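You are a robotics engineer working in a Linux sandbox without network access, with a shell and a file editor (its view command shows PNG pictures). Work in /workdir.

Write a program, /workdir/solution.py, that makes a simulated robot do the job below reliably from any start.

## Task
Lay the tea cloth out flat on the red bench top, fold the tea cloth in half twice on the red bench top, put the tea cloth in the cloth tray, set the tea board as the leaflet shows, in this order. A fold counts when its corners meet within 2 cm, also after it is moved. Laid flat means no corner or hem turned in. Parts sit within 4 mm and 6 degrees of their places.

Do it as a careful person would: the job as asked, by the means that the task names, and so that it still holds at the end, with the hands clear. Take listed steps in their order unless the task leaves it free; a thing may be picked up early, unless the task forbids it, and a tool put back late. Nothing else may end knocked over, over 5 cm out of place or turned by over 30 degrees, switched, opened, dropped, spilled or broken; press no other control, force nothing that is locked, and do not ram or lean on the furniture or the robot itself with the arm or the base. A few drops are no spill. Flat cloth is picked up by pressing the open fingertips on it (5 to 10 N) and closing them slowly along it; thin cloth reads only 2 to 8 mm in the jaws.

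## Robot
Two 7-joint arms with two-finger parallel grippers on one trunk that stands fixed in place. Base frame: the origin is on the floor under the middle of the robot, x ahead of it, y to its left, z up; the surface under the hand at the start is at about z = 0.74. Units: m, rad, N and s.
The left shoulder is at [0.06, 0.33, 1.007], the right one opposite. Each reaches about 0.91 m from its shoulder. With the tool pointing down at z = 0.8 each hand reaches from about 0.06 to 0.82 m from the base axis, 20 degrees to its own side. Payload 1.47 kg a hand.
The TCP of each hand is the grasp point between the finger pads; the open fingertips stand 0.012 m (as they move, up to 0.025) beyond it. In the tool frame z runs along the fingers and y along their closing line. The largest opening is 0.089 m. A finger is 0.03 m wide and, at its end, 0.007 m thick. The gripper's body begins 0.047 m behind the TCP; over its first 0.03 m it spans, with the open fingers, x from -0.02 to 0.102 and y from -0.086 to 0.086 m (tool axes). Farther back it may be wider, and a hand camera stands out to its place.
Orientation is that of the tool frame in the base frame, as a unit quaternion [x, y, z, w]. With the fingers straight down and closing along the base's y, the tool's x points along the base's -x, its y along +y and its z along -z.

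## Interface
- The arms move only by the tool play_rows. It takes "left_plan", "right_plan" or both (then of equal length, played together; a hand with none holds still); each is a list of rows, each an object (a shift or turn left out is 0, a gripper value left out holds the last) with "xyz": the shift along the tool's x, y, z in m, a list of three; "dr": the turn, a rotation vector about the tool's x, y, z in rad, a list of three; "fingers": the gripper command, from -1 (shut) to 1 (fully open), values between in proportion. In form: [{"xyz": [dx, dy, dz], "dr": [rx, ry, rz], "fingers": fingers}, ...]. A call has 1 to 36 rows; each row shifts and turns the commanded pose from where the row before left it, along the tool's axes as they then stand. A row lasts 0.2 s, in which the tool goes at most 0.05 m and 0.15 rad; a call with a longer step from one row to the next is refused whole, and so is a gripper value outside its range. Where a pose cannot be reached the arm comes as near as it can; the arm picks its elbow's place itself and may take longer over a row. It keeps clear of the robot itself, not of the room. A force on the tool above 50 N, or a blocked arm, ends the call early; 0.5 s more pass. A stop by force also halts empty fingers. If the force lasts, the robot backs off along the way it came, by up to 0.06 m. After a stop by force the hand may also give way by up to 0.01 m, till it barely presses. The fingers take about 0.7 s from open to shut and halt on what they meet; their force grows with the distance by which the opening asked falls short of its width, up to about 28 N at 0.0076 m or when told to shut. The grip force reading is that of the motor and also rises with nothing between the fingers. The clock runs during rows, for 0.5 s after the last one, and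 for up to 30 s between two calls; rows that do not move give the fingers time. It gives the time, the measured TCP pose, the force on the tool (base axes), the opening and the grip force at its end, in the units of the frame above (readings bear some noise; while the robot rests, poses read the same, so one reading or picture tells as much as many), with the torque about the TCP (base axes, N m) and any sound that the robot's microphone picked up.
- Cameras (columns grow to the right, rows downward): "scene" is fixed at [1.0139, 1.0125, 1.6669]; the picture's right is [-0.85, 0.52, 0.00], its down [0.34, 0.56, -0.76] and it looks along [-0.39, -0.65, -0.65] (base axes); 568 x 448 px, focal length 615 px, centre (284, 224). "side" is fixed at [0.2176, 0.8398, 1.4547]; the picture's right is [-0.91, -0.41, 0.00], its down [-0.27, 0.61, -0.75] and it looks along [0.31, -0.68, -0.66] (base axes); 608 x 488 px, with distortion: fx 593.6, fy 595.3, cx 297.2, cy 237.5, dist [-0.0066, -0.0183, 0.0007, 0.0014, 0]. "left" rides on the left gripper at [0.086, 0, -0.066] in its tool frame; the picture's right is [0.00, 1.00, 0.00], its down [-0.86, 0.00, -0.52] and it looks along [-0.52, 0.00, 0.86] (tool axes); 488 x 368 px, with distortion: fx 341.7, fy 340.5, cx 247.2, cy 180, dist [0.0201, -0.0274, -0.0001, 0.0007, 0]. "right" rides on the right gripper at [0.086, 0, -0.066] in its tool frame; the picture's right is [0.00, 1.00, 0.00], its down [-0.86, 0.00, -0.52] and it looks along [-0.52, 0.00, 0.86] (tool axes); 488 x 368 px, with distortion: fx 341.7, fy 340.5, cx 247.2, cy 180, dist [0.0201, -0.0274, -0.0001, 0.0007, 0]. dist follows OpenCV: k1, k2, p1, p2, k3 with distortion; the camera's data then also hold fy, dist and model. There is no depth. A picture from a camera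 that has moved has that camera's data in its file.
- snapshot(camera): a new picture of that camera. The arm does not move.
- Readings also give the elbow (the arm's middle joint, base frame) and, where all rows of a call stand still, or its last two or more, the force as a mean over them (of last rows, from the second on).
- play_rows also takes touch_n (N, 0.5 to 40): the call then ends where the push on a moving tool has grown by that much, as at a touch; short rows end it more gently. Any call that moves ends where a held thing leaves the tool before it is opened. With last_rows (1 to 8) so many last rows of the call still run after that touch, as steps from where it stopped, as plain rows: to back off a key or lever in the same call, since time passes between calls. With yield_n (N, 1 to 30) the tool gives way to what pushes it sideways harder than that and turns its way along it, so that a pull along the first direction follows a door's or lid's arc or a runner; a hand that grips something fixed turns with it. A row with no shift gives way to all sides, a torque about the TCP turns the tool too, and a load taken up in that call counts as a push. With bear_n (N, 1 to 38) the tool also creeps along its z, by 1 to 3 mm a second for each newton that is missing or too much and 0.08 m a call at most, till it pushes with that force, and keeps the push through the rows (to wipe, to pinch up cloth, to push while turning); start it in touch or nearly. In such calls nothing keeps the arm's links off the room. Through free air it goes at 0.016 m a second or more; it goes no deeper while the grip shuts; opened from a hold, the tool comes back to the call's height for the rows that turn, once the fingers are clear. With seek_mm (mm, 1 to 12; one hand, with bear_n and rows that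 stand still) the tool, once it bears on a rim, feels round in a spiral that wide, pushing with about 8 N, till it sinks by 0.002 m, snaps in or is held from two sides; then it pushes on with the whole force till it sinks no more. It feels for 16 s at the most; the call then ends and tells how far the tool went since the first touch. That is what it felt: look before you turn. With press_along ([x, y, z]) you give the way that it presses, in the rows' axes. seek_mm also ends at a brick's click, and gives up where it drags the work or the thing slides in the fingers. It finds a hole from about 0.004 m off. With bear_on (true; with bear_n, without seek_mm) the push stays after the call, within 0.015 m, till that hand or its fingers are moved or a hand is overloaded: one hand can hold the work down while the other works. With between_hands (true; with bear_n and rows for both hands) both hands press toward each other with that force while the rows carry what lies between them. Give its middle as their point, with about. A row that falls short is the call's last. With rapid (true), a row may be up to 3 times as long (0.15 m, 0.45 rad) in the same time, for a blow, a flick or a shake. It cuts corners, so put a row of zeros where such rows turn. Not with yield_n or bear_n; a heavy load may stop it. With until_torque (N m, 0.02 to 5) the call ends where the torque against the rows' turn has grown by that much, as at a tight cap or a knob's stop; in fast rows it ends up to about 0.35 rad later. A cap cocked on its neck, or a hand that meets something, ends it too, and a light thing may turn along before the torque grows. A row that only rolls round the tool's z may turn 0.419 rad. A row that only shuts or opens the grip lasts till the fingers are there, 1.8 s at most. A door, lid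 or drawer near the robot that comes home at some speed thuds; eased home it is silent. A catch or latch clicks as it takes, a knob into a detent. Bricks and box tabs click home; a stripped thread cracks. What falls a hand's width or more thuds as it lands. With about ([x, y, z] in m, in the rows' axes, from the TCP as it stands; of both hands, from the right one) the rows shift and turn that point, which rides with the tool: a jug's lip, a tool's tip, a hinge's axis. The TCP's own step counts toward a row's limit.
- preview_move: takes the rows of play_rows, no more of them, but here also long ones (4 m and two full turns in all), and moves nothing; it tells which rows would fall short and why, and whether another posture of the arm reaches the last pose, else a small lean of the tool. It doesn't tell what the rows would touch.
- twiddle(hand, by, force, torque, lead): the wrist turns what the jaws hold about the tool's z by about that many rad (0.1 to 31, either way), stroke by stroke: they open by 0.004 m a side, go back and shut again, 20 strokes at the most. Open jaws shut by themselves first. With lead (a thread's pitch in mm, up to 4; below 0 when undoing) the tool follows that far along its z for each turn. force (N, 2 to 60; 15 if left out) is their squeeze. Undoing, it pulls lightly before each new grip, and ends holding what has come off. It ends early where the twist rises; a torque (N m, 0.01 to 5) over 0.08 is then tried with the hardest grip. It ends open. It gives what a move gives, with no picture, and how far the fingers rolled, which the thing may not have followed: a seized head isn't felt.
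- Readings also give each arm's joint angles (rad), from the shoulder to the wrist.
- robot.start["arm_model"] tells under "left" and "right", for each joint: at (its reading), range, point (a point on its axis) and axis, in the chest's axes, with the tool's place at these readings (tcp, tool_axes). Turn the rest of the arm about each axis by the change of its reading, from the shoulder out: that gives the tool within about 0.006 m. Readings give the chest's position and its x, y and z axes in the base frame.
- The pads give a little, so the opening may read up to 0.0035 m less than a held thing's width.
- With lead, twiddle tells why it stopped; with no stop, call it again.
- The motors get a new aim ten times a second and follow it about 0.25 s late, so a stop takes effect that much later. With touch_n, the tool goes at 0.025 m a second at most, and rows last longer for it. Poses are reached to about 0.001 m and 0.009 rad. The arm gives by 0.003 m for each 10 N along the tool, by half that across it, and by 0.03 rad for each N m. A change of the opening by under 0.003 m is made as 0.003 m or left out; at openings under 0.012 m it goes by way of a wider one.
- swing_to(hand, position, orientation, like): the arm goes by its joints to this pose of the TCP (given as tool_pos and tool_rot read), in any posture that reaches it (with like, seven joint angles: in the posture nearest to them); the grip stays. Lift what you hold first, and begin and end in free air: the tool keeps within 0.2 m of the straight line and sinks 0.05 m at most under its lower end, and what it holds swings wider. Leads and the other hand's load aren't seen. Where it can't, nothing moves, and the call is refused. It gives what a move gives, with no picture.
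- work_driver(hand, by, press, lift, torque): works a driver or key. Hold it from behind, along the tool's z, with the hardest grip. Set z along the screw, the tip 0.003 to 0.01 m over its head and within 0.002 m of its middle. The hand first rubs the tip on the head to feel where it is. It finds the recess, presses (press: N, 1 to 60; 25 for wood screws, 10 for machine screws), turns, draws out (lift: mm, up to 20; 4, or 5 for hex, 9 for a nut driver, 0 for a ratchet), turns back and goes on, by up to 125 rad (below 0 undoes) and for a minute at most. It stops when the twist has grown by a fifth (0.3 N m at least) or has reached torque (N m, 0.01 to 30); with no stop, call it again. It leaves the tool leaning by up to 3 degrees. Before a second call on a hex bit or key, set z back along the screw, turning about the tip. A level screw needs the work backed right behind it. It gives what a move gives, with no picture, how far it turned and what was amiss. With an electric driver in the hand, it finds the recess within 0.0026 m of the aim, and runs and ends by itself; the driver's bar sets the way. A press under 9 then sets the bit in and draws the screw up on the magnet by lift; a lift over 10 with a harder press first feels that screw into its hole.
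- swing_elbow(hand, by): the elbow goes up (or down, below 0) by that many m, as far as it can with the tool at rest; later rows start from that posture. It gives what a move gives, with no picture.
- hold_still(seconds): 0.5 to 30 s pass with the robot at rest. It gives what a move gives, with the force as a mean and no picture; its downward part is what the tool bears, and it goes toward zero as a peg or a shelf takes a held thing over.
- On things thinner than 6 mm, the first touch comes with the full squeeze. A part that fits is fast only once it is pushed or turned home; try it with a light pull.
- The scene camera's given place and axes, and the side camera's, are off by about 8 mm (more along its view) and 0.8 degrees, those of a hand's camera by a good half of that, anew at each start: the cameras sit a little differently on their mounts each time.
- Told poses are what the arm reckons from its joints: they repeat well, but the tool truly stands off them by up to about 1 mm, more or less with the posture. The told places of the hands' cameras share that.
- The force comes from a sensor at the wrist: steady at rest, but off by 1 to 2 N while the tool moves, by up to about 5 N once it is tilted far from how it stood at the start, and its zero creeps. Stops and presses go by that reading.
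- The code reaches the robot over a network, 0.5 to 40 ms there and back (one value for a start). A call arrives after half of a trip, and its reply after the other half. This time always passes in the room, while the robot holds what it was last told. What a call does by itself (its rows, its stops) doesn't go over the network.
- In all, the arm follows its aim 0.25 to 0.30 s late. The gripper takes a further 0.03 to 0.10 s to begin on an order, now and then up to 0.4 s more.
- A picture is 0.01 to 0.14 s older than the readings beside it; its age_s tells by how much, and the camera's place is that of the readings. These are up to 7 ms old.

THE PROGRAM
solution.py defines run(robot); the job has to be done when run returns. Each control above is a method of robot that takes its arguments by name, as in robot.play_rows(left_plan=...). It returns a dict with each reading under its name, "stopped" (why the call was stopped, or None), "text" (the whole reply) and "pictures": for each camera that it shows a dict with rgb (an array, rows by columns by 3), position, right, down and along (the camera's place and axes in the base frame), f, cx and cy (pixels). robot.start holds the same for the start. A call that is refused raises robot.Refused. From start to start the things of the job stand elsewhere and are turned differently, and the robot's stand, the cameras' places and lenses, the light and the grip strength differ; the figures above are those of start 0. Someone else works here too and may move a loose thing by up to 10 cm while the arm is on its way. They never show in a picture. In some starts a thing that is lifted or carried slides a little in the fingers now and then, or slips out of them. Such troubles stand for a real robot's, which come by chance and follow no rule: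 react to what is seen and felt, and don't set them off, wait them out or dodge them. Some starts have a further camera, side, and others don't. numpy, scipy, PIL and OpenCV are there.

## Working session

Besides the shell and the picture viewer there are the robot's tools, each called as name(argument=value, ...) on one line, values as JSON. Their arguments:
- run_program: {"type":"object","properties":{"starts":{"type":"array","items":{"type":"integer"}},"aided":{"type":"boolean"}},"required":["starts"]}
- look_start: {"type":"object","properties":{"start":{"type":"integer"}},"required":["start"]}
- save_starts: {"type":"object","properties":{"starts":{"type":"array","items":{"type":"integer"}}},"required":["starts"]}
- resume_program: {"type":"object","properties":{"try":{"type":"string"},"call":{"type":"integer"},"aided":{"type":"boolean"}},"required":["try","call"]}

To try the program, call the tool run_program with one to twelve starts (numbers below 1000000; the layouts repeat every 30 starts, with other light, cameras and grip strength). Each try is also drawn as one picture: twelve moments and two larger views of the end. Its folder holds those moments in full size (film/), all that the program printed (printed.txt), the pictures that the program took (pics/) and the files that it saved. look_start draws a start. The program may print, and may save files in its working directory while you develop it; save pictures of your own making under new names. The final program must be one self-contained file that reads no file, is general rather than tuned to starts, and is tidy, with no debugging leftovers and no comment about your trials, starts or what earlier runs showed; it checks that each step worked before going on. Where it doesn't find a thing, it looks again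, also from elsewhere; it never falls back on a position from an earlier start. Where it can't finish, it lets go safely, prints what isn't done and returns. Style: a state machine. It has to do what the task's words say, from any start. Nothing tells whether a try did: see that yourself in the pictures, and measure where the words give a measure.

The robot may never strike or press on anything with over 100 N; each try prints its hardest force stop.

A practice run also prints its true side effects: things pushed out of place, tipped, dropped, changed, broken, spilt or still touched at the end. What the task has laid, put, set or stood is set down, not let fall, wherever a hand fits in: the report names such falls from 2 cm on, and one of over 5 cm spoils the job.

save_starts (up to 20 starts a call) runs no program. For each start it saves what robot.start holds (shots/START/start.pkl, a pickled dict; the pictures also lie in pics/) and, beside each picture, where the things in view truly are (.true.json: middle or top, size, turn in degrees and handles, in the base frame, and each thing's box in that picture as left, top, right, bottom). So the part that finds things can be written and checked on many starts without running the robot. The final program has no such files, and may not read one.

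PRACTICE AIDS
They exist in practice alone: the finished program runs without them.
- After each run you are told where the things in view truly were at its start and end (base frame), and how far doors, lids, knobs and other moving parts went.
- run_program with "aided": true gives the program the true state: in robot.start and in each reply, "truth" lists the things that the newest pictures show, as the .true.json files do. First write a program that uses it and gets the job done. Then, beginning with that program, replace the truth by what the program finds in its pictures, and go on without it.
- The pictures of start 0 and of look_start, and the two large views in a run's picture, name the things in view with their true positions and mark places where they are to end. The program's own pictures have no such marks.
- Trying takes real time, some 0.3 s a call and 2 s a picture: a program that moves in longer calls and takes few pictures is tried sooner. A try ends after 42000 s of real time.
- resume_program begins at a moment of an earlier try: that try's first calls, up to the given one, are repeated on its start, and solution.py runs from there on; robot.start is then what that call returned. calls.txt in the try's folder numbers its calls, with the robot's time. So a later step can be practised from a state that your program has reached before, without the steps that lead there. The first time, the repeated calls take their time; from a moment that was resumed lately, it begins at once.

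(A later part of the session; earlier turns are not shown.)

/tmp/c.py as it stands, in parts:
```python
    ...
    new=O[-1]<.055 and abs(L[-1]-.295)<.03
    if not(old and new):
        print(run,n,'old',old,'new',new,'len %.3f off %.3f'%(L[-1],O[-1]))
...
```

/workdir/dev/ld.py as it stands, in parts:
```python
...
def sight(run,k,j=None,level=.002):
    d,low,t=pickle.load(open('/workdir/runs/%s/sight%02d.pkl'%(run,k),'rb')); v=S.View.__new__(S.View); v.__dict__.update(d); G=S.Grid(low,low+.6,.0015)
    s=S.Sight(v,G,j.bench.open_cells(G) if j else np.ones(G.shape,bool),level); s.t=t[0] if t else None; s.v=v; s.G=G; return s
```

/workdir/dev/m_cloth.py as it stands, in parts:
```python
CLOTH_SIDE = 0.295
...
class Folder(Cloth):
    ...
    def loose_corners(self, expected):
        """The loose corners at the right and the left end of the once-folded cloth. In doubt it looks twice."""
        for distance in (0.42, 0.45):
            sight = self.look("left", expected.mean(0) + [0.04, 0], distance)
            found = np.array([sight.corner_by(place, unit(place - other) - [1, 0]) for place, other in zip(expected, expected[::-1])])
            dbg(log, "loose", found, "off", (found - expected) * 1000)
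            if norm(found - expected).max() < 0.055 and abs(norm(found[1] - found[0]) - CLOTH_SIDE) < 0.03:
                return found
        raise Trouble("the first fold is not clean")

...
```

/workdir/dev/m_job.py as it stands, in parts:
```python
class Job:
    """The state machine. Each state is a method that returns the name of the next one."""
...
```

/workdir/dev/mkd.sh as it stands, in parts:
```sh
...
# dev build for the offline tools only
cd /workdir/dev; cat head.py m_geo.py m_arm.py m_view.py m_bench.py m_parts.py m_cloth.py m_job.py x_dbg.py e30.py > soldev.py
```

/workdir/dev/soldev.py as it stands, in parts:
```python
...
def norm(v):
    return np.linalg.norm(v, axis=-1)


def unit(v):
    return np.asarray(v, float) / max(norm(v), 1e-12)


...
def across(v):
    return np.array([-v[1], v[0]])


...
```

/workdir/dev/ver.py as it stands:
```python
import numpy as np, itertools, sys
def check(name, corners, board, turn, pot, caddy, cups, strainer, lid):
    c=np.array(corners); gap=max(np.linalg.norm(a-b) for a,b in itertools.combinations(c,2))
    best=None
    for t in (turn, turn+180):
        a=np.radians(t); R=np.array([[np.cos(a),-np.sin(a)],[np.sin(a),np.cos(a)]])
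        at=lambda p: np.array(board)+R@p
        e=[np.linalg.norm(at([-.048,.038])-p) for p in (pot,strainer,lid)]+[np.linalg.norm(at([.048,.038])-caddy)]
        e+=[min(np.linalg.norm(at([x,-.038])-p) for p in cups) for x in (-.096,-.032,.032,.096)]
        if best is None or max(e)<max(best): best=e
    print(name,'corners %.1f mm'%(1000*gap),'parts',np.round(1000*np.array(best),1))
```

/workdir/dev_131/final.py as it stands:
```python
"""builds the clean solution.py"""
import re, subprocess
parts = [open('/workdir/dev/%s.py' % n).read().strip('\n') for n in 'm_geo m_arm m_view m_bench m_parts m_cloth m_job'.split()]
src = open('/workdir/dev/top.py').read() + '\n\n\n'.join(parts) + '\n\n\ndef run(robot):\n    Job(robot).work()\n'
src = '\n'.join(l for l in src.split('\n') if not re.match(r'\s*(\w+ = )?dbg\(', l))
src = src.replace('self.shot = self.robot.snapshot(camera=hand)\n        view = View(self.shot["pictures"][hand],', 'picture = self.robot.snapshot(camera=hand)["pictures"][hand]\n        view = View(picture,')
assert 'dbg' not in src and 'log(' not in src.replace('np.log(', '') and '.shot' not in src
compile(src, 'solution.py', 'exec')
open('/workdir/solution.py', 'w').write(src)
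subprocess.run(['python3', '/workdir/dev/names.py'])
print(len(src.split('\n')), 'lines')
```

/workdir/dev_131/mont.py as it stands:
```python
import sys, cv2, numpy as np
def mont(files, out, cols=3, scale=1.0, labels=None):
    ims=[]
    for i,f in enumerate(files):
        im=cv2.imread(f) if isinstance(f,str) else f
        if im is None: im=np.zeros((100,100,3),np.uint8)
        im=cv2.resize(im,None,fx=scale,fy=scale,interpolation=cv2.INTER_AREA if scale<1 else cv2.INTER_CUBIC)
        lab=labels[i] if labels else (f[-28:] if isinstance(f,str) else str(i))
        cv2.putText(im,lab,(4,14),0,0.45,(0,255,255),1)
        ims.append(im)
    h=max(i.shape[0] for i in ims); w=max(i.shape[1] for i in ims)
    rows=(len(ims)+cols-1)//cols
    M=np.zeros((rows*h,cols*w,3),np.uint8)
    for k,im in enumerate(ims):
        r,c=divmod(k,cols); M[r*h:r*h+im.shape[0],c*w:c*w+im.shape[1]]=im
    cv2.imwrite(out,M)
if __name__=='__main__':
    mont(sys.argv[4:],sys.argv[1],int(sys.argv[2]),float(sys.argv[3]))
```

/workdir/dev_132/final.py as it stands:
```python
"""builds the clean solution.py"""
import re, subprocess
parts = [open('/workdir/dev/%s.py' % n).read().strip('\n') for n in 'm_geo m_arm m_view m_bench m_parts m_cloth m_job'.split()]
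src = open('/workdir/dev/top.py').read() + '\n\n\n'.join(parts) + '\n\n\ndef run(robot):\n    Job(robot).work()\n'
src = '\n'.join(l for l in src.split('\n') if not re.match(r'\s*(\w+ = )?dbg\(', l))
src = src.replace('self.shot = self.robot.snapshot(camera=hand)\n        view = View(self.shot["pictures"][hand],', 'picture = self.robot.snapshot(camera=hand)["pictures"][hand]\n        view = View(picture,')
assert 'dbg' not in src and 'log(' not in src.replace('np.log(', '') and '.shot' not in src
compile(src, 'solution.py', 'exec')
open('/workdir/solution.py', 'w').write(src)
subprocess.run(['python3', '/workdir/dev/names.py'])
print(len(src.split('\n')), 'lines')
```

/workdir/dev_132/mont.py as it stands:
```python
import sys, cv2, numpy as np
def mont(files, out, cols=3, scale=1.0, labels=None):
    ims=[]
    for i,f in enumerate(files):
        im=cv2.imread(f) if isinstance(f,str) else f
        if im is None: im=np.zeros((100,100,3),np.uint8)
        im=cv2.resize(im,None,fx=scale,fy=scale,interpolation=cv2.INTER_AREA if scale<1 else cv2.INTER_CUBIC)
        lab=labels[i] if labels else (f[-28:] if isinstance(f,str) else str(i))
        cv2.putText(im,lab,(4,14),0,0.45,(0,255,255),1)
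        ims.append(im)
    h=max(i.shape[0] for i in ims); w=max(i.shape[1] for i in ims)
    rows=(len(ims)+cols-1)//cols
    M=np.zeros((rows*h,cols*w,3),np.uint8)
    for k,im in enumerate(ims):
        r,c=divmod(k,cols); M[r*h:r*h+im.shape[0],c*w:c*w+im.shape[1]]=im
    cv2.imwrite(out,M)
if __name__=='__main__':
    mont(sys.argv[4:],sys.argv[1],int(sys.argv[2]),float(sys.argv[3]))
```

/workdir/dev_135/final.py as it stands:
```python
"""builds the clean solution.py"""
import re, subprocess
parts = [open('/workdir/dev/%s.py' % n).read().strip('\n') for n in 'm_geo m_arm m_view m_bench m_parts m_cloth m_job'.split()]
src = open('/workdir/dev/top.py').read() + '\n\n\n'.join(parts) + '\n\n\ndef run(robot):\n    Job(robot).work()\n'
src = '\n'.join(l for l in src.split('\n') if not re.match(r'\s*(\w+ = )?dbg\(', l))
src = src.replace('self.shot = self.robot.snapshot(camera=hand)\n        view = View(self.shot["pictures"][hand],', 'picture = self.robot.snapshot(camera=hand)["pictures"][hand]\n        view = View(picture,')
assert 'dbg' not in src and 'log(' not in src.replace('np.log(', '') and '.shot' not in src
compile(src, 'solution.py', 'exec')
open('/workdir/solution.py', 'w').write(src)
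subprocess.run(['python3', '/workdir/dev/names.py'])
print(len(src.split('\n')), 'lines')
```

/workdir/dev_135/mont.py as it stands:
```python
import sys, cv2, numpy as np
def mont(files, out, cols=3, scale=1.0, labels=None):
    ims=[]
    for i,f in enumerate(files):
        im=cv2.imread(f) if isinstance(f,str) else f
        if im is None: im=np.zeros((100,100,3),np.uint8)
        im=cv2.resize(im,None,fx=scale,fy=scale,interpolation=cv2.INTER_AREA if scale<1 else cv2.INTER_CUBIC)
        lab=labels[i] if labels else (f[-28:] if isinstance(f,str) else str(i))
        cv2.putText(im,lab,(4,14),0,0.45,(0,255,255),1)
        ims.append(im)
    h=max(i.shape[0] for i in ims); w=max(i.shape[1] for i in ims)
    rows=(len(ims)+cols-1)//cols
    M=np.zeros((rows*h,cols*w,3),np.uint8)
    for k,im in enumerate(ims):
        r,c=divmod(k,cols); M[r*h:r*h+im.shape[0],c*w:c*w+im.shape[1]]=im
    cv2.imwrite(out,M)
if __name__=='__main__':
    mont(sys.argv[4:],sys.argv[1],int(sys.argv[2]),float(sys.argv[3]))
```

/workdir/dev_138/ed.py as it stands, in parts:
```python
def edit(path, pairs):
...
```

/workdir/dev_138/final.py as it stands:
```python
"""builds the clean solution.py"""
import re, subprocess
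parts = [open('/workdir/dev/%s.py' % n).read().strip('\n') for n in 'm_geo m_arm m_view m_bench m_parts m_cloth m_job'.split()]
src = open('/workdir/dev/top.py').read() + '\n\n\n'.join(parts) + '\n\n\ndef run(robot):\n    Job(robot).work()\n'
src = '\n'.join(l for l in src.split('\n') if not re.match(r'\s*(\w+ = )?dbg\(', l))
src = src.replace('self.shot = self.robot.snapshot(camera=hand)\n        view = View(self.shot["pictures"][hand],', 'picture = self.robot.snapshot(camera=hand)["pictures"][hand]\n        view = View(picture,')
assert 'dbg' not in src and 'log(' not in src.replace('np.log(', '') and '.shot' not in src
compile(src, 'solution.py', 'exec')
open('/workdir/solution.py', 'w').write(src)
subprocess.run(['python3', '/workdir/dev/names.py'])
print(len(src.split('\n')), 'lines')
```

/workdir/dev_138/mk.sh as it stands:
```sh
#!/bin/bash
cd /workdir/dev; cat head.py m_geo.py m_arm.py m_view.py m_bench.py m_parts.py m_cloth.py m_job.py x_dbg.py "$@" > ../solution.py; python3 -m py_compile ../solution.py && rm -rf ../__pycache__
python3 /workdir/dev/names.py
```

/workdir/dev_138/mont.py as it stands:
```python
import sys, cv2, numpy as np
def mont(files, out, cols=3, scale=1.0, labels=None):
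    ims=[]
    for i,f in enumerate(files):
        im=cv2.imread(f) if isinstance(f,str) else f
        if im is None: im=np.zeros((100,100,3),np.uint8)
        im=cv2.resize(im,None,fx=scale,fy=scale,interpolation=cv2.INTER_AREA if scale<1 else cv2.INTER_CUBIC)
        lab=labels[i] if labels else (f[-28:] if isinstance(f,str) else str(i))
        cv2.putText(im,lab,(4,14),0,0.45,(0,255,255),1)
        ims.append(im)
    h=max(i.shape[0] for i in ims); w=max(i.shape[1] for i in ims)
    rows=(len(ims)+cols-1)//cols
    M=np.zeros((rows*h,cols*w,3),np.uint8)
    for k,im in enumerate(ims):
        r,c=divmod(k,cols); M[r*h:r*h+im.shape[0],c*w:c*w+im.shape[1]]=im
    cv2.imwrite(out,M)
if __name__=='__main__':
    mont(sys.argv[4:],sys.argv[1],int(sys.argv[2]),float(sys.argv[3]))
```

```bash
cd /workdir/dev; python3 final.py; cp ../solution.py soldev.py; cd ..; timeout 60 python3 /tmp/c.py
```

```text
2317 lines
138_start485 564 old False new True len 0.310 off 0.042
138_start485 1188 old False new True len 0.308 off 0.037
138_start489 554 old False new True len 0.311 off 0.039
138_start491 315 old False new True len 0.308 off 0.042
138_start492 326 old False new True len 0.305 off 0.039
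146_start645 802 old False new True len 0.320 off 0.041
146_start648 835 old False new True len 0.291 off 0.040
146_start650 322 old False new True len 0.304 off 0.027
156_start686 416 old False new True len 0.305 off 0.039
156_start691 2064 old False new True len 0.307 off 0.037
158_start729 1394 old False new True len 0.297 off 0.027
158_start738 327 old False new True len 0.300 off 0.035
118 looks; length [0.284 0.292 0.301 0.311 0.32 ] off [0.017 0.037 0.042]
```

View /workdir/view/a.png

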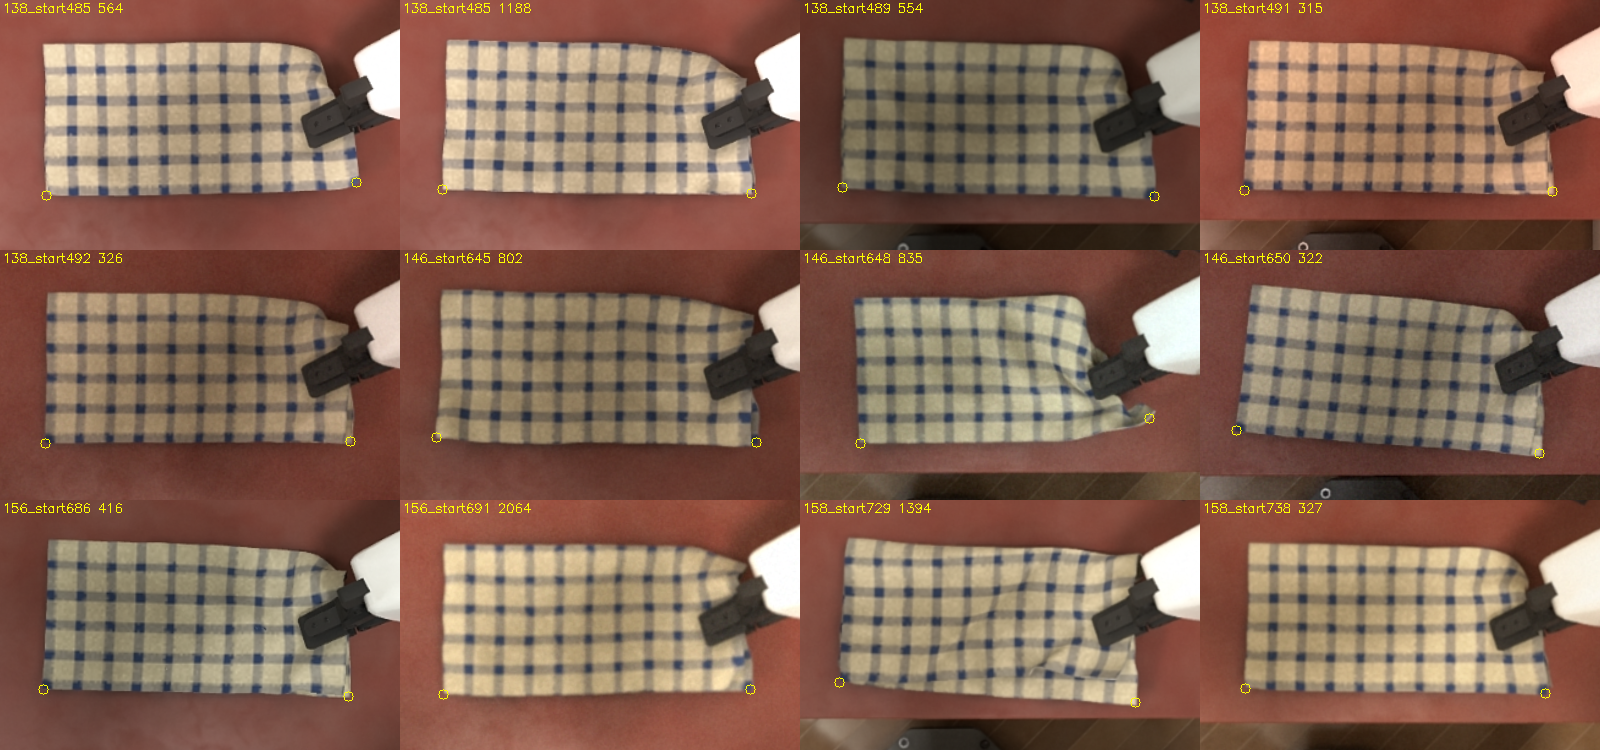

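```bash
cd /workdir/dev; cat > /tmp/ed1.py <<'E'
from ed import edit
edit('m_cloth.py',[
('''            if norm(found - expected).max() < 0.055 and abs(norm(found[1] - found[0]) - CLOTH_SIDE) < 0.03:''',
'''            hem = found[1] - found[0]
            bulge = ((sight.edge - found[0]) @ across(unit(hem))).max()
            if norm(found - expected).max() < 0.055 and abs(norm(hem) - CLOTH_SIDE) < 0.04 and bulge < 0.013:''')])
E
PYTHONPATH=$PYTHONPATH:. python3 /tmp/ed1.py; python3 final.py; cp ../solution.py soldev.py; cd ..
grep -n "def open_cells" -A9 dev/m_bench.py; sed -n '/^def cloth_cells/,/^def inward_of/p' dev/m_cloth.py
sed -i 's/    if not(old and new):/    b=((s.edge-found[0])@S.across(S.unit(found[1]-found[0]))).max()\n    if b>.006:\n        print("bulge %.4f"%b,end=" ")/' /tmp/c.py; timeout 60 python3 /tmp/c.py
```

```text
2319 lines
305:    def open_cells(self, grid, parts=True):
306-        """The cells of the bench top on which nothing known stands."""
307-        cells = grid.points()
308-        free = self.inset(cells) > 0.004
309-        for box in (self.board, self.tray, self.leaflet):
310-            free &= box.distance(cells) > 0.008
311-        for part in self.loose if parts else ():
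312-            free &= norm(cells - part.at) > part.kind.radius + 0.012
313-        return free
314-
def cloth_cells(view, grid, level):
    """The cells that show cloth at a level. Above that of the bench it lies in the tray, whose wood is nearer to its tint."""
    image, shown = view.plan(grid, BENCH_Z + level, view.tints())
    mask = shown & (image[..., 0] > (0.345 if level > 0.01 else 0.3)) & (image[..., 1] > -0.17) & (image[..., 2] > -0.9)
    return ndimage.binary_opening(ndimage.binary_closing(mask, iterations=2))


def inward_of(edge, span):
bulge 0.0066 138_start481 728 old True new True len 0.302 off 0.008
bulge 0.0064 138_start485 564 old False new True len 0.310 off 0.042
bulge 0.0149 146_start648 835 old False new True len 0.291 off 0.040
bulge 0.0070 156_start691 2047 old True new True len 0.300 off 0.008
bulge 0.0086 156_start693 2609 old True new True len 0.289 off 0.009
bulge 0.0074 156_start693 2631 old True new True len 0.298 off 0.032
bulge 0.0077 158_start727 360 old True new True len 0.304 off 0.036
118 looks; length [0.284 0.292 0.301 0.311 0.32 ] off [0.017 0.037 0.042]
```

```bash
cd /workdir/dev; cat > /tmp/ed1.py <<'E'
from ed import edit
edit('m_cloth.py',[
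('''bulge = ((sight.edge - found[0]) @ across(unit(hem))).max()''',
'''bulge = ((sight.edge - found[0]) @ across(unit(hem)))[norm(sight.edge - found.mean(0)) < 0.12].max()''')])
E
PYTHONPATH=$PYTHONPATH:. python3 /tmp/ed1.py; cd ..; dev/mk.sh e30.py; timeout 70 python3 dev/mock3.py -q 107 2>&1 | tail -4 | cut -c1-220; cd dev; python3 final.py; cd ..; cp solution.py solution_159.py; mkdir -p dev_159; cp dev/m_*.py dev_159/; diff solution_157.py solution.py
```

```text
zone [.525 .   ] near .325 far .76 parts 8
stow q [0 0 0]
   REACH left slide_jaws 0.657 [ 0.801  0.402  0.777  2.092  0.053 -0.039]
107 calls 581 time 1014 cpu 20 Counter({'set_board': 15, 'judge': 8, 'clear': 5, 'scrape': 3, 'smooth': 2, 'wake': 1, 'shake_out': 1, 'tow': 1, 'fold': 1, 'stow': 1, 'judge_tray': 1, 'survey': 1})
2319 lines
1213a1214,1215
> EDGE_GRIPS = (  # tried in turn on the folded cloth: how far in the grip begins, and how thick it may read
>     (0.043, 0.0067, 0.011), (0.047, 0.0067, 0.011), (0.043, 0.005, 0.011), (0.05, 0.005, 0.011), (0.038, 0.0035, 0.014), (0.047, 0.0028, 0.02))
1373a1376,1382
>     def corner_by(self, place, outward):
>         """The corner that lies near a place or, if it is rounded, the outermost point of the outline there."""
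>         sharp = [corner.at for corner in self.corners if norm(corner.at - place) < 0.04]
>         if sharp:
>             return min(sharp, key=lambda at: norm(at - place))
>         return self.edge[np.argmax(self.edge @ outward - (norm(self.edge - place) > 0.06))]
> 
1947,1952c1956,1964
<         """The loose corners at the right and the left end of the once-folded cloth."""
<         corners = self.look("left", expected.mean(0) + [0.04, 0], 0.42).corners
<         found = np.array([min([corner.at for corner in corners] + [place + 1], key=lambda at: norm(at - place)) for place in expected])
<         if norm(found - expected).max() > 0.04:
<             raise Trouble("the first fold is not clean")
<         return found
---
>         """The loose corners at the right and the left end of the once-folded cloth. In doubt it looks twice."""
>         for distance in (0.42, 0.45):
>             sight = self.look("left", expected.mean(0) + [0.04, 0], distance)
>             found = np.array([sight.corner_by(place, unit(place - other) - [1, 0]) for place, other in zip(expected, expected[::-1])])
>             hem = found[1] - found[0]
>             bulge = ((sight.edge - found[0]) @ across(unit(hem)))[norm(sight.edge - found.mean(0)) < 0.12].max()
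>             if norm(found - expected).max() < 0.055 and abs(norm(hem) - CLOTH_SIDE) < 0.04 and bulge < 0.013:
>                 return found
>         raise Trouble("the first fold is not clean")
2022,2023c2034,2035
<         """Takes all layers at an edge, with one finger on them and the other on the bench. A thin grip, which
<         may let the lower ones go, is taken anew. Returns how far in it holds."""
---
>         """Takes all layers at an edge, with one finger on them and the other on the bench. A thin or a bulky
>         grip, which may let some of them go, is taken anew. Returns how far in it holds."""
2025c2037
<         for depth, least in ((0.043, 0.0067), (0.047, 0.0067), (0.043, 0.005), (0.05, 0.005)):
---
>         for depth, least, most in EDGE_GRIPS:
2033c2045
<             if least < arms.width("left") < 0.011:
---
>             if least < arms.width("left") < most:
2059c2071
<     LONGEST = 4800  # seconds after which no more is tried on the cloth
---
>     LONGEST = 1400  # seconds allowed for getting the cloth flat; the whole job may take half as long again
2092c2104
<             if self.tries[state] > most or (self.arms.last["time"] > self.LONGEST and not self.done):
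---
>             if self.tries[state] > most or self.arms.last["time"] > self.LONGEST * (1.5 if self.done else 1):
```

run_program(starts=[739,740,741,742])

```text
start 739: the program ran to its end; ended at 1420 s after 727 calls; force stops 0; side effects: none; picture: runs/160_start739/film.png
truly, at the start (base frame, m): tea cloth middle [0.513, 0.277, 0.772], its own corners [[0.499, 0.378, 0.741], [0.469, 0.29, 0.751], [0.454, 0.177, 0.789], [0.584, 0.296, 0.742]], 21% lying open; red bench top top [0.725, 0.33, 0.74], turned -90.0 degrees; tray top [0.743, 0.666, 0.745], turned -115.0 degrees; tea board middle [0.434, 0.589, 0.751], turned -85.0 degrees; brewing pot middle [0.489, 0.17, 0.771], turned 23.0 degrees; leaf caddy middle [0.42, 0.052, 0.772], turned -146.0 degrees; tasting cup middle [0.587, 0.095, 0.759], turned -42.0 degrees; tasting cup middle [0.496, -0.021, 0.759], turned -179.0 degrees; tasting cup middle [0.714, 0.193, 0.759], turned 167.0 degrees; tasting cup middle [0.615, -0.06, 0.759], turned -145.0 degrees; tea strainer middle [0.463, -0.167, 0.762], turned 120.0 degrees; pot lid middle [0.422, 0.328, 0.755], turned 110.0 degrees
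truly, at the end (base frame, m): tea cloth middle [0.755, 0.666, 0.751], its own corners [[0.665, 0.621, 0.747], [0.668, 0.621, 0.748], [0.665, 0.624, 0.749], [0.674, 0.617, 0.752]], 25% lying open; red bench top top [0.725, 0.33, 0.74], turned -90.0 degrees; tray top [0.743, 0.666, 0.745], turned -115.0 degrees; tea board middle [0.434, 0.589, 0.751], turned -85.0 degrees; brewing pot middle [0.469, 0.64, 0.783], turned 81.0 degrees; leaf caddy middle [0.476, 0.544, 0.784], turned -81.0 degrees; tasting cup middle [0.389, 0.682, 0.771], turned 18.0 degrees; tasting cup middle [0.394, 0.617, 0.771], turned -89.0 degrees; tasting cup middle [0.4, 0.553, 0.771], turned -78.0 degrees; tasting cup middle [0.405, 0.491, 0.771], turned -54.0 degrees; tea strainer middle [0.47, 0.641, 0.8], turned -153.0 degrees; pot lid middle [0.47, 0.64, 0.825], turned 147.0 degrees

start 740: the program ran to its end; ended at 1451 s after 746 calls; force stops 0; side effects: none; picture: runs/160_start740/film.png
truly, at the start (base frame, m): tea cloth middle [0.641, 0.176, 0.757], its own corners [[0.642, 0.268, 0.746], [0.588, 0.207, 0.741], [0.57, 0.106, 0.741], [0.739, 0.162, 0.766]], 24% lying open; red bench top top [0.725, 0.23, 0.74], turned -90.0 degrees; tray top [0.697, 0.589, 0.745], turned -70.0 degrees; tea board middle [0.444, 0.588, 0.751], turned -83.0 degrees; brewing pot middle [0.42, 0.313, 0.771], turned 59.0 degrees; leaf caddy middle [0.471, 0.052, 0.772], turned -155.0 degrees; tasting cup middle [0.694, -0.193, 0.759], turned -142.0 degrees; tasting cup middle [0.533, -0.132, 0.759], turned 151.0 degrees; tasting cup middle [0.658, -0.095, 0.759], turned -123.0 degrees; tasting cup middle [0.407, -0.154, 0.759], turned 165.0 degrees; tea strainer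 middle [0.537, -0.232, 0.762], turned -131.0 degrees; pot lid middle [0.444, -0.252, 0.755], turned 149.0 degrees; cloth tray middle [0.697, 0.589, 0.749], turned -70.0 degrees
truly, at the end (base frame, m): tea cloth middle [0.691, 0.588, 0.75], its own corners [[0.6, 0.62, 0.748], [0.598, 0.624, 0.75], [0.597, 0.62, 0.751], [0.6, 0.618, 0.746]], 26% lying open; red bench top top [0.725, 0.23, 0.74], turned -90.0 degrees; tray top [0.697, 0.59, 0.745], turned -70.0 degrees; tea board middle [0.443, 0.58, 0.751], turned -81.0 degrees; brewing pot middle [0.473, 0.634, 0.783], turned 79.0 degrees; leaf caddy middle [0.487, 0.54, 0.784], turned -93.0 degrees; tasting cup middle [0.4, 0.605, 0.771], turned -19.0 degrees; tasting cup middle [0.391, 0.669, 0.771], turned -133.0 degrees; tasting cup middle [0.409, 0.542, 0.771], turned -4.0 degrees; tasting cup middle [0.42, 0.479, 0.771], turned -83.0 degrees; tea strainer middle [0.472, 0.634, 0.8], turned -29.0 degrees; pot lid middle [0.472, 0.634, 0.825], turned -107.0 degrees; cloth tray middle [0.697, 0.59, 0.749], turned -70.0 degrees
set_board: the lid does not go into its place

start 741: the program ran to its end; ended at 1346 s after 693 calls; force stops 0; side effects: none; picture: runs/160_start741/film.png
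truly, at the start (base frame, m): tea cloth middle [0.551, 0.237, 0.757], its own corners [[0.525, 0.33, 0.745], [0.505, 0.234, 0.741], [0.496, 0.142, 0.741], [0.656, 0.241, 0.741]], 27% lying open; red bench top top [0.625, 0.23, 0.74], turned -90.0 degrees; tray top [0.606, 0.529, 0.745], turned -107.0 degrees; tea board middle [0.359, 0.46, 0.751], turned -88.0 degrees; brewing pot middle [0.464, 0.011, 0.771], turned -36.0 degrees; leaf caddy middle [0.591, 0.017, 0.772], turned 59.0 degrees; tasting cup middle [0.341, 0.242, 0.759], turned -97.0 degrees; tasting cup middle [0.262, 0.276, 0.759], turned 67.0 degrees; tasting cup middle [0.571, -0.225, 0.759], turned -137.0 degrees; tasting cup middle [0.543, -0.069, 0.759], turned 84.0 degrees; tea strainer middle [0.388, -0.188, 0.762], turned -130.0 degrees; pot lid middle [0.712, -0.082, 0.755], turned -31.0 degrees; cloth tray middle [0.606, 0.529, 0.749], turned -107.0 degrees
truly, at the end (base frame, m): tea cloth middle [0.606, 0.527, 0.75], its own corners [[0.519, 0.477, 0.75], [0.52, 0.481, 0.757], [0.521, 0.492, 0.753], [0.522, 0.476, 0.746]], 25% lying open; red bench top top [0.625, 0.23, 0.74], turned -90.0 degrees; tray top [0.608, 0.535, 0.745], turned -107.0 degrees; tea board middle [0.359, 0.46, 0.751], turned -88.0 degrees; brewing pot middle [0.395, 0.509, 0.783], turned 29.0 degrees; leaf caddy middle [0.398, 0.413, 0.784], turned 111.0 degrees; tasting cup middle [0.318, 0.556, 0.771], turned -20.0 degrees; tasting cup middle [0.321, 0.492, 0.771], turned 123.0 degrees; tasting cup middle [0.322, 0.426, 0.771], turned -118.0 degrees; tasting cup middle [0.323, 0.363, 0.771], turned 174.0 degrees; tea strainer middle [0.396, 0.51, 0.8], turned -44.0 degrees; pot lid middle [0.396, 0.51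, 0.825], turned 40.0 degrees; cloth tray middle [0.608, 0.535, 0.749], turned -107.0 degrees
clear: the grip on the cup is not right

start 742: the program ran to its end; ended at 1434 s after 660 calls; force stops 0; side effects: none; picture: runs/160_start742/film.png
truly, at the start (base frame, m): tea cloth middle [0.526, 0.188, 0.759], its own corners [[0.487, 0.269, 0.749], [0.472, 0.179, 0.741], [0.472, 0.111, 0.741], [0.598, 0.196, 0.743]], 24% lying open; red bench top top [0.675, 0.18, 0.74], turned -90.0 degrees; tray top [0.673, 0.527, 0.745], turned -121.0 degrees; tea board middle [0.397, 0.424, 0.751], turned -87.0 degrees; brewing pot middle [0.343, -0.074, 0.771], turned -16.0 degrees; leaf caddy middle [0.457, 0.013, 0.772], turned -32.0 degrees; tasting cup middle [0.677, -0.129, 0.759], turned -165.0 degrees; tasting cup middle [0.517, -0.233, 0.759], turned 42.0 degrees; tasting cup middle [0.376, -0.219, 0.759], turned -94.0 degrees; tasting cup middle [0.385, -0.331, 0.759], turned 144.0 degrees; tea strainer middle [0.639, 0.046, 0.762], turned -26.0 degrees; pot lid middle [0.337, 0.123, 0.755], turned 146.0 degrees
truly, at the end (base frame, m): tea cloth middle [0.509, 0.024, 0.742], its own corners [[0.652, -0.117, 0.745], [0.656, 0.169, 0.741], [0.373, 0.164, 0.743], [0.37, -0.123, 0.743]], 91% lying open; red bench top top [0.675, 0.18, 0.74], turned -90.0 degrees; tray top [0.676, 0.532, 0.745], turned -121.0 degrees; tea board middle [0.397, 0.424, 0.751], turned -87.0 degrees; brewing pot middle [0.34, 0.621, 0.771], turned 86.0 degrees; leaf caddy middle [0.5, 0.72, 0.772], turned 51.0 degrees; tasting cup middle [0.745, -0.179, 0.759], turned -169.0 degrees; tasting cup middle [0.586, -0.26, 0.759], turned 41.0 degrees;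 tasting cup middle [0.486, -0.341, 0.759], turned -111.0 degrees; tasting cup middle [0.385, -0.331, 0.759], turned 144.0 degrees; tea strainer middle [0.48, 0.62, 0.762], turned 35.0 degrees; pot lid middle [0.401, 0.7, 0.755], turned -129.0 degrees; cloth tray middle [0.676, 0.532, 0.749], turned -121.0 degrees
Not done: lay the cloth flat, fold the cloth twice, put the cloth in the tray, set the tea board
```

```bash
cd /workdir; PYTHONPATH=$PYTHONPATH:dev python3 - <<'E'
from ver import check
check('739',[[0.665,0.621,0.747],[0.668,0.621,0.748],[0.665,0.624,0.749],[0.674,0.617,0.752]],[.434,.589],-85,[.469,.64],[.476,.544],[[.389,.682],[.394,.617],[.4,.553],[.405,.491]],[.47,.641],[.47,.64])
check('740',[[0.6,0.62,0.748],[0.598,0.624,0.75],[0.597,0.62,0.751],[0.6,0.618,0.746]],[.443,.58],-81,[.473,.634],[.487,.54],[[.4,.605],[.391,.669],[.409,.542],[.42,.479]],[.472,.634],[.472,.634])
check('741',[[0.519,0.477,0.75],[0.52,0.481,0.757],[0.521,0.492,0.753],[0.522,0.476,0.746]],[.359,.46],-88,[.395,.509],[.398,.413],[[.318,.556],[.321,.492],[.322,.426],[.323,.363]],[.396,.51],[.396,.51])
E
python3 dev/looks.py 160_start742 js 7 270 | tail -1 | cut -c1-900; python3 dev/mont.py view/b.png 2 0.62 runs/160_start739/film.png runs/160_start740/film.png runs/160_start741/film.png
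```

```text
739 corners 11.8 mm parts [1.3 2.5 2.3 0.5 1.4 0.9 1.3 1.1]
740 corners 7.5 mm parts [0.6 1.2 1.2 1.8 0.6 0.8 1.5 0.5]
741 corners 17.5 mm parts [0.4 1.  1.  0.7 1.4 1.7 0.7 1.4]
176 209_left.json; 188 223_left.json; 206 243_left.json; 227 266_left.json; 253 294_left.json; 279 323_left.json; 296 341_left.json; 313 359_left.json; 325 372_left.json; 336 384_left.json; 342 390_left.json; 360 409_left.json; 363 412_left.json; 404 454_left.json; 407 457_left.json; 425 476_left.json; 441 493_left.json; 453 506_left.json; 470 524_left.json; 485 539_left.json; 506 561_left.json; 522 578_left.json; 538 595_left.json; 555 612_left.json; 573 631_left.json; 589 648_left.json; 610 670_left.json; 636 696_left.json; 
```

View /workdir/view/a.png

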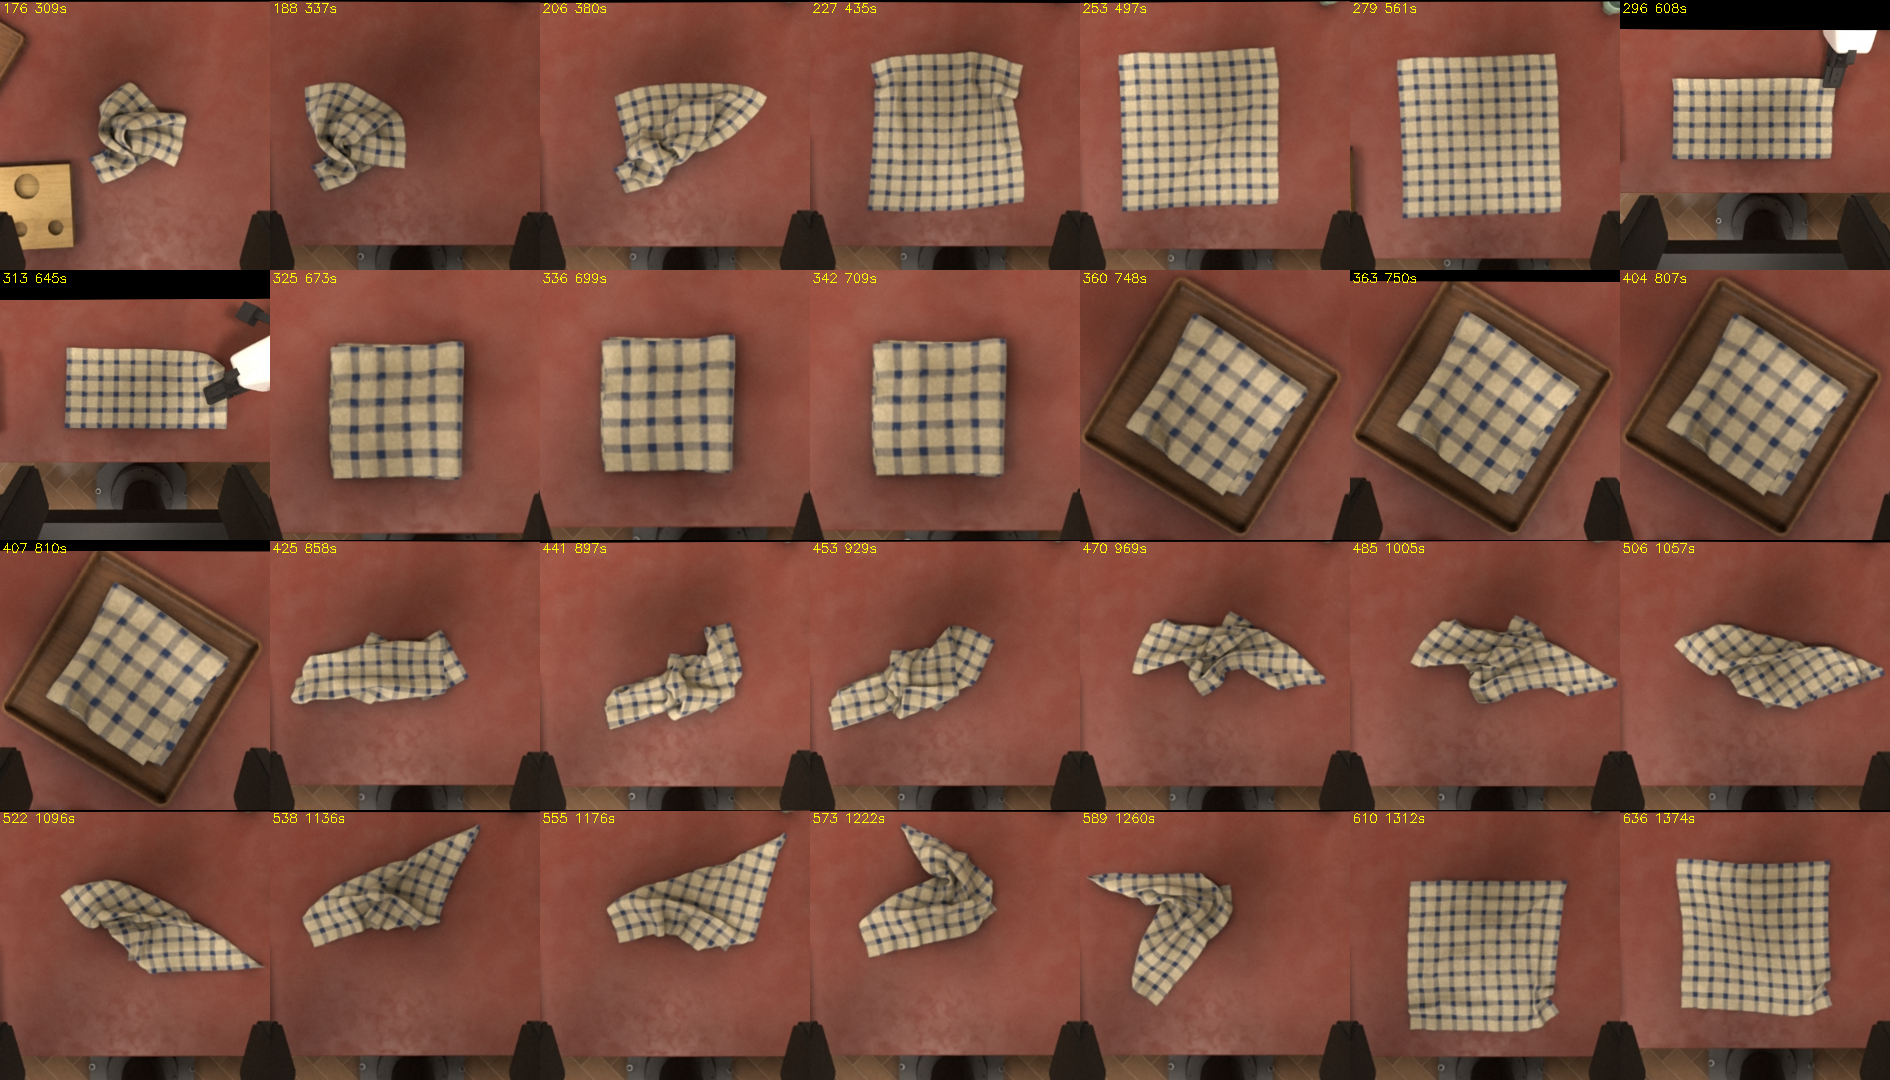

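View /workdir/view/b.png

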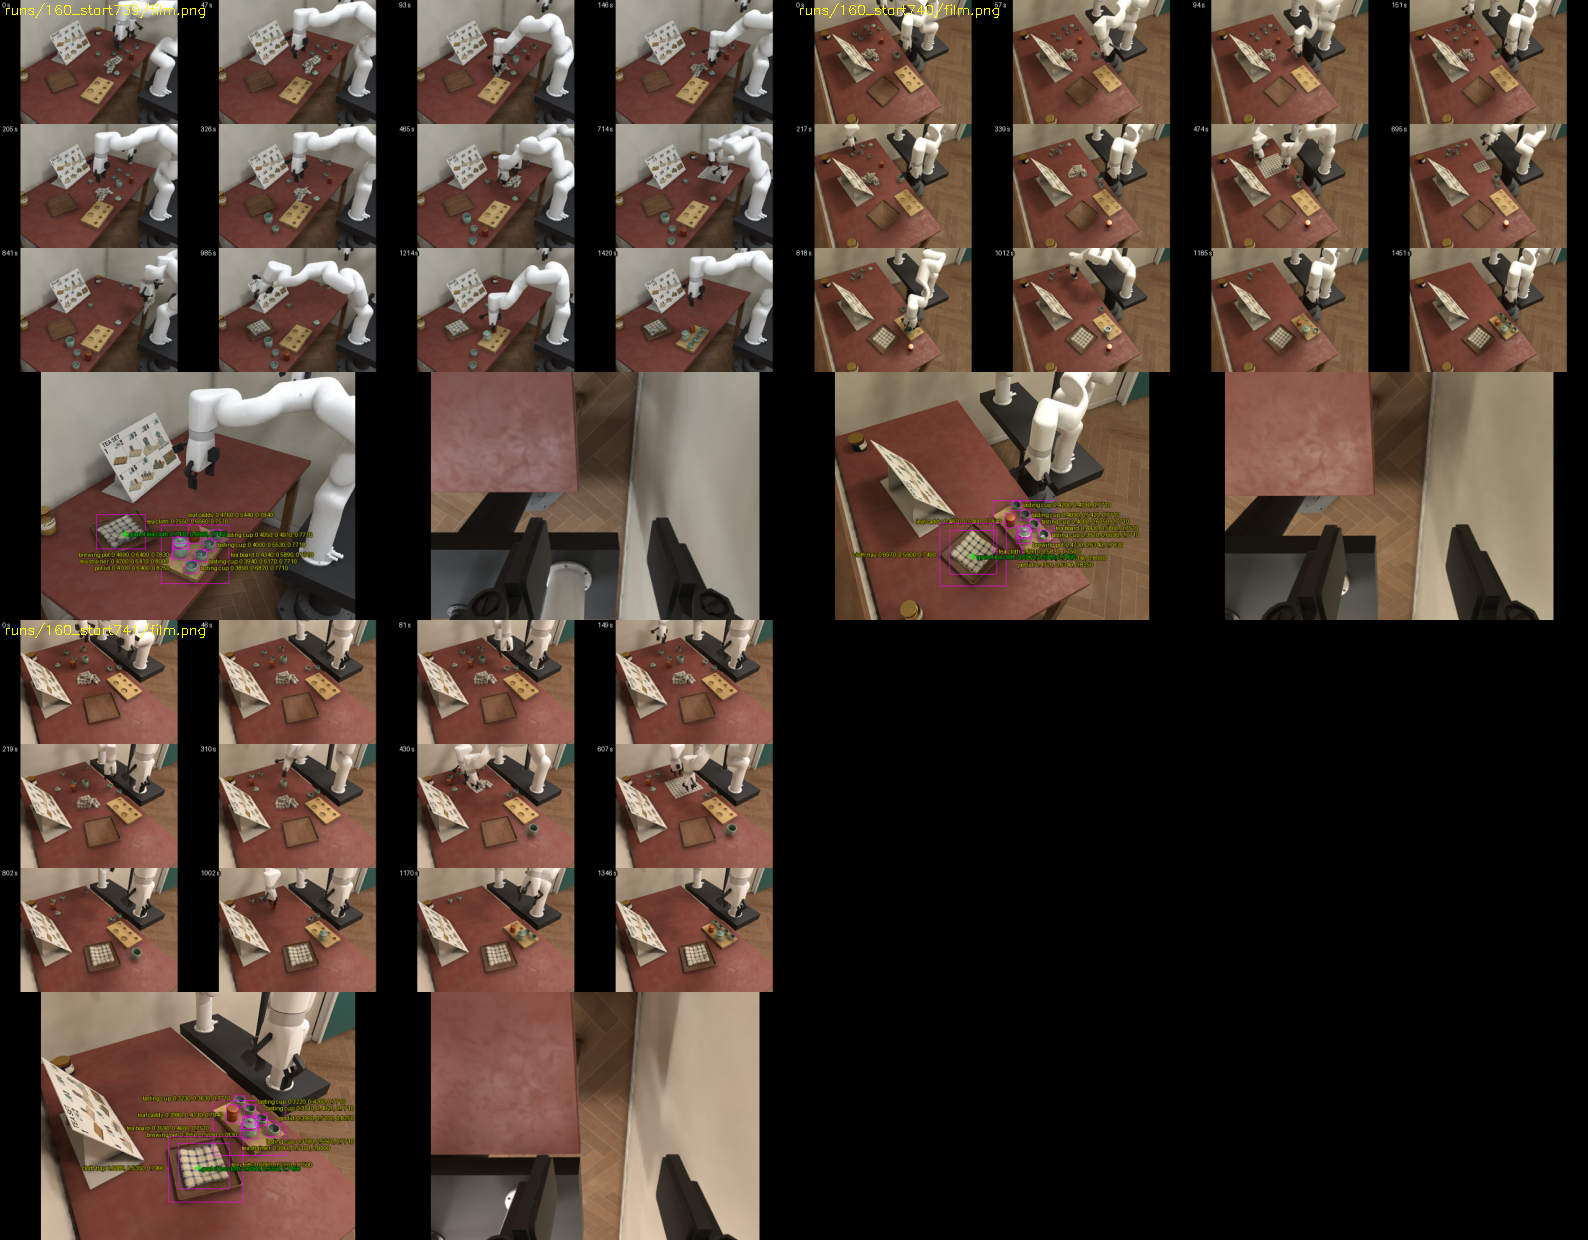

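```bash
cd /workdir/dev; sed -i 's/LONGEST = 1400 /LONGEST = 11000 /' m_job.py; python3 final.py; cd ..; diff runs/160_start739/solution.py solution.py; cp solution.py solution_final.py
grep -nE "open\(|pickle|np\.load|imwrite|truth|dbg|TODO|run [0-9]{2,}|start [0-9]+" solution.py; head -22 solution.py; python3 -c "import solution; print(solution.run, solution.Job.LONGEST)"
```

```text
2319 lines
2071c2071
<     LONGEST = 1400  # seconds allowed for getting the cloth flat; the whole job may take half as long again
---
>     LONGEST = 11000  # seconds allowed for getting the cloth flat; the whole job may take half as long again
"""Lays the tea cloth flat, folds it twice, puts it in the tray and sets the tea board.

The program is a state machine (Job). It sees with the two hands' cameras alone; Bench keeps
what they have shown, Parts moves the tea set, and Spreader and Folder handle the cloth.
"""
from collections import Counter, namedtuple
from contextlib import contextmanager, suppress
from itertools import chain, permutations, product

import cv2
import numpy as np
from scipy import ndimage, optimize, spatial
from scipy.spatial.transform import Rotation as Rot

PI = np.pi
HANDS = ("left", "right")
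OTHER = {"left": "right", "right": "left"}
SIDE = {"left": 1.0, "right": -1.0}
SHOULDER = {"left": np.array([0.06, 0.33, 1.007]), "right": np.array([0.06, -0.33, 1.007])}
BENCH_Z = 0.74
OPEN = 0.089
UPPER_ARM, FOREARM = 0.298, 0.351
<function run at 0x7f13e2b1d9e0> 11000
```

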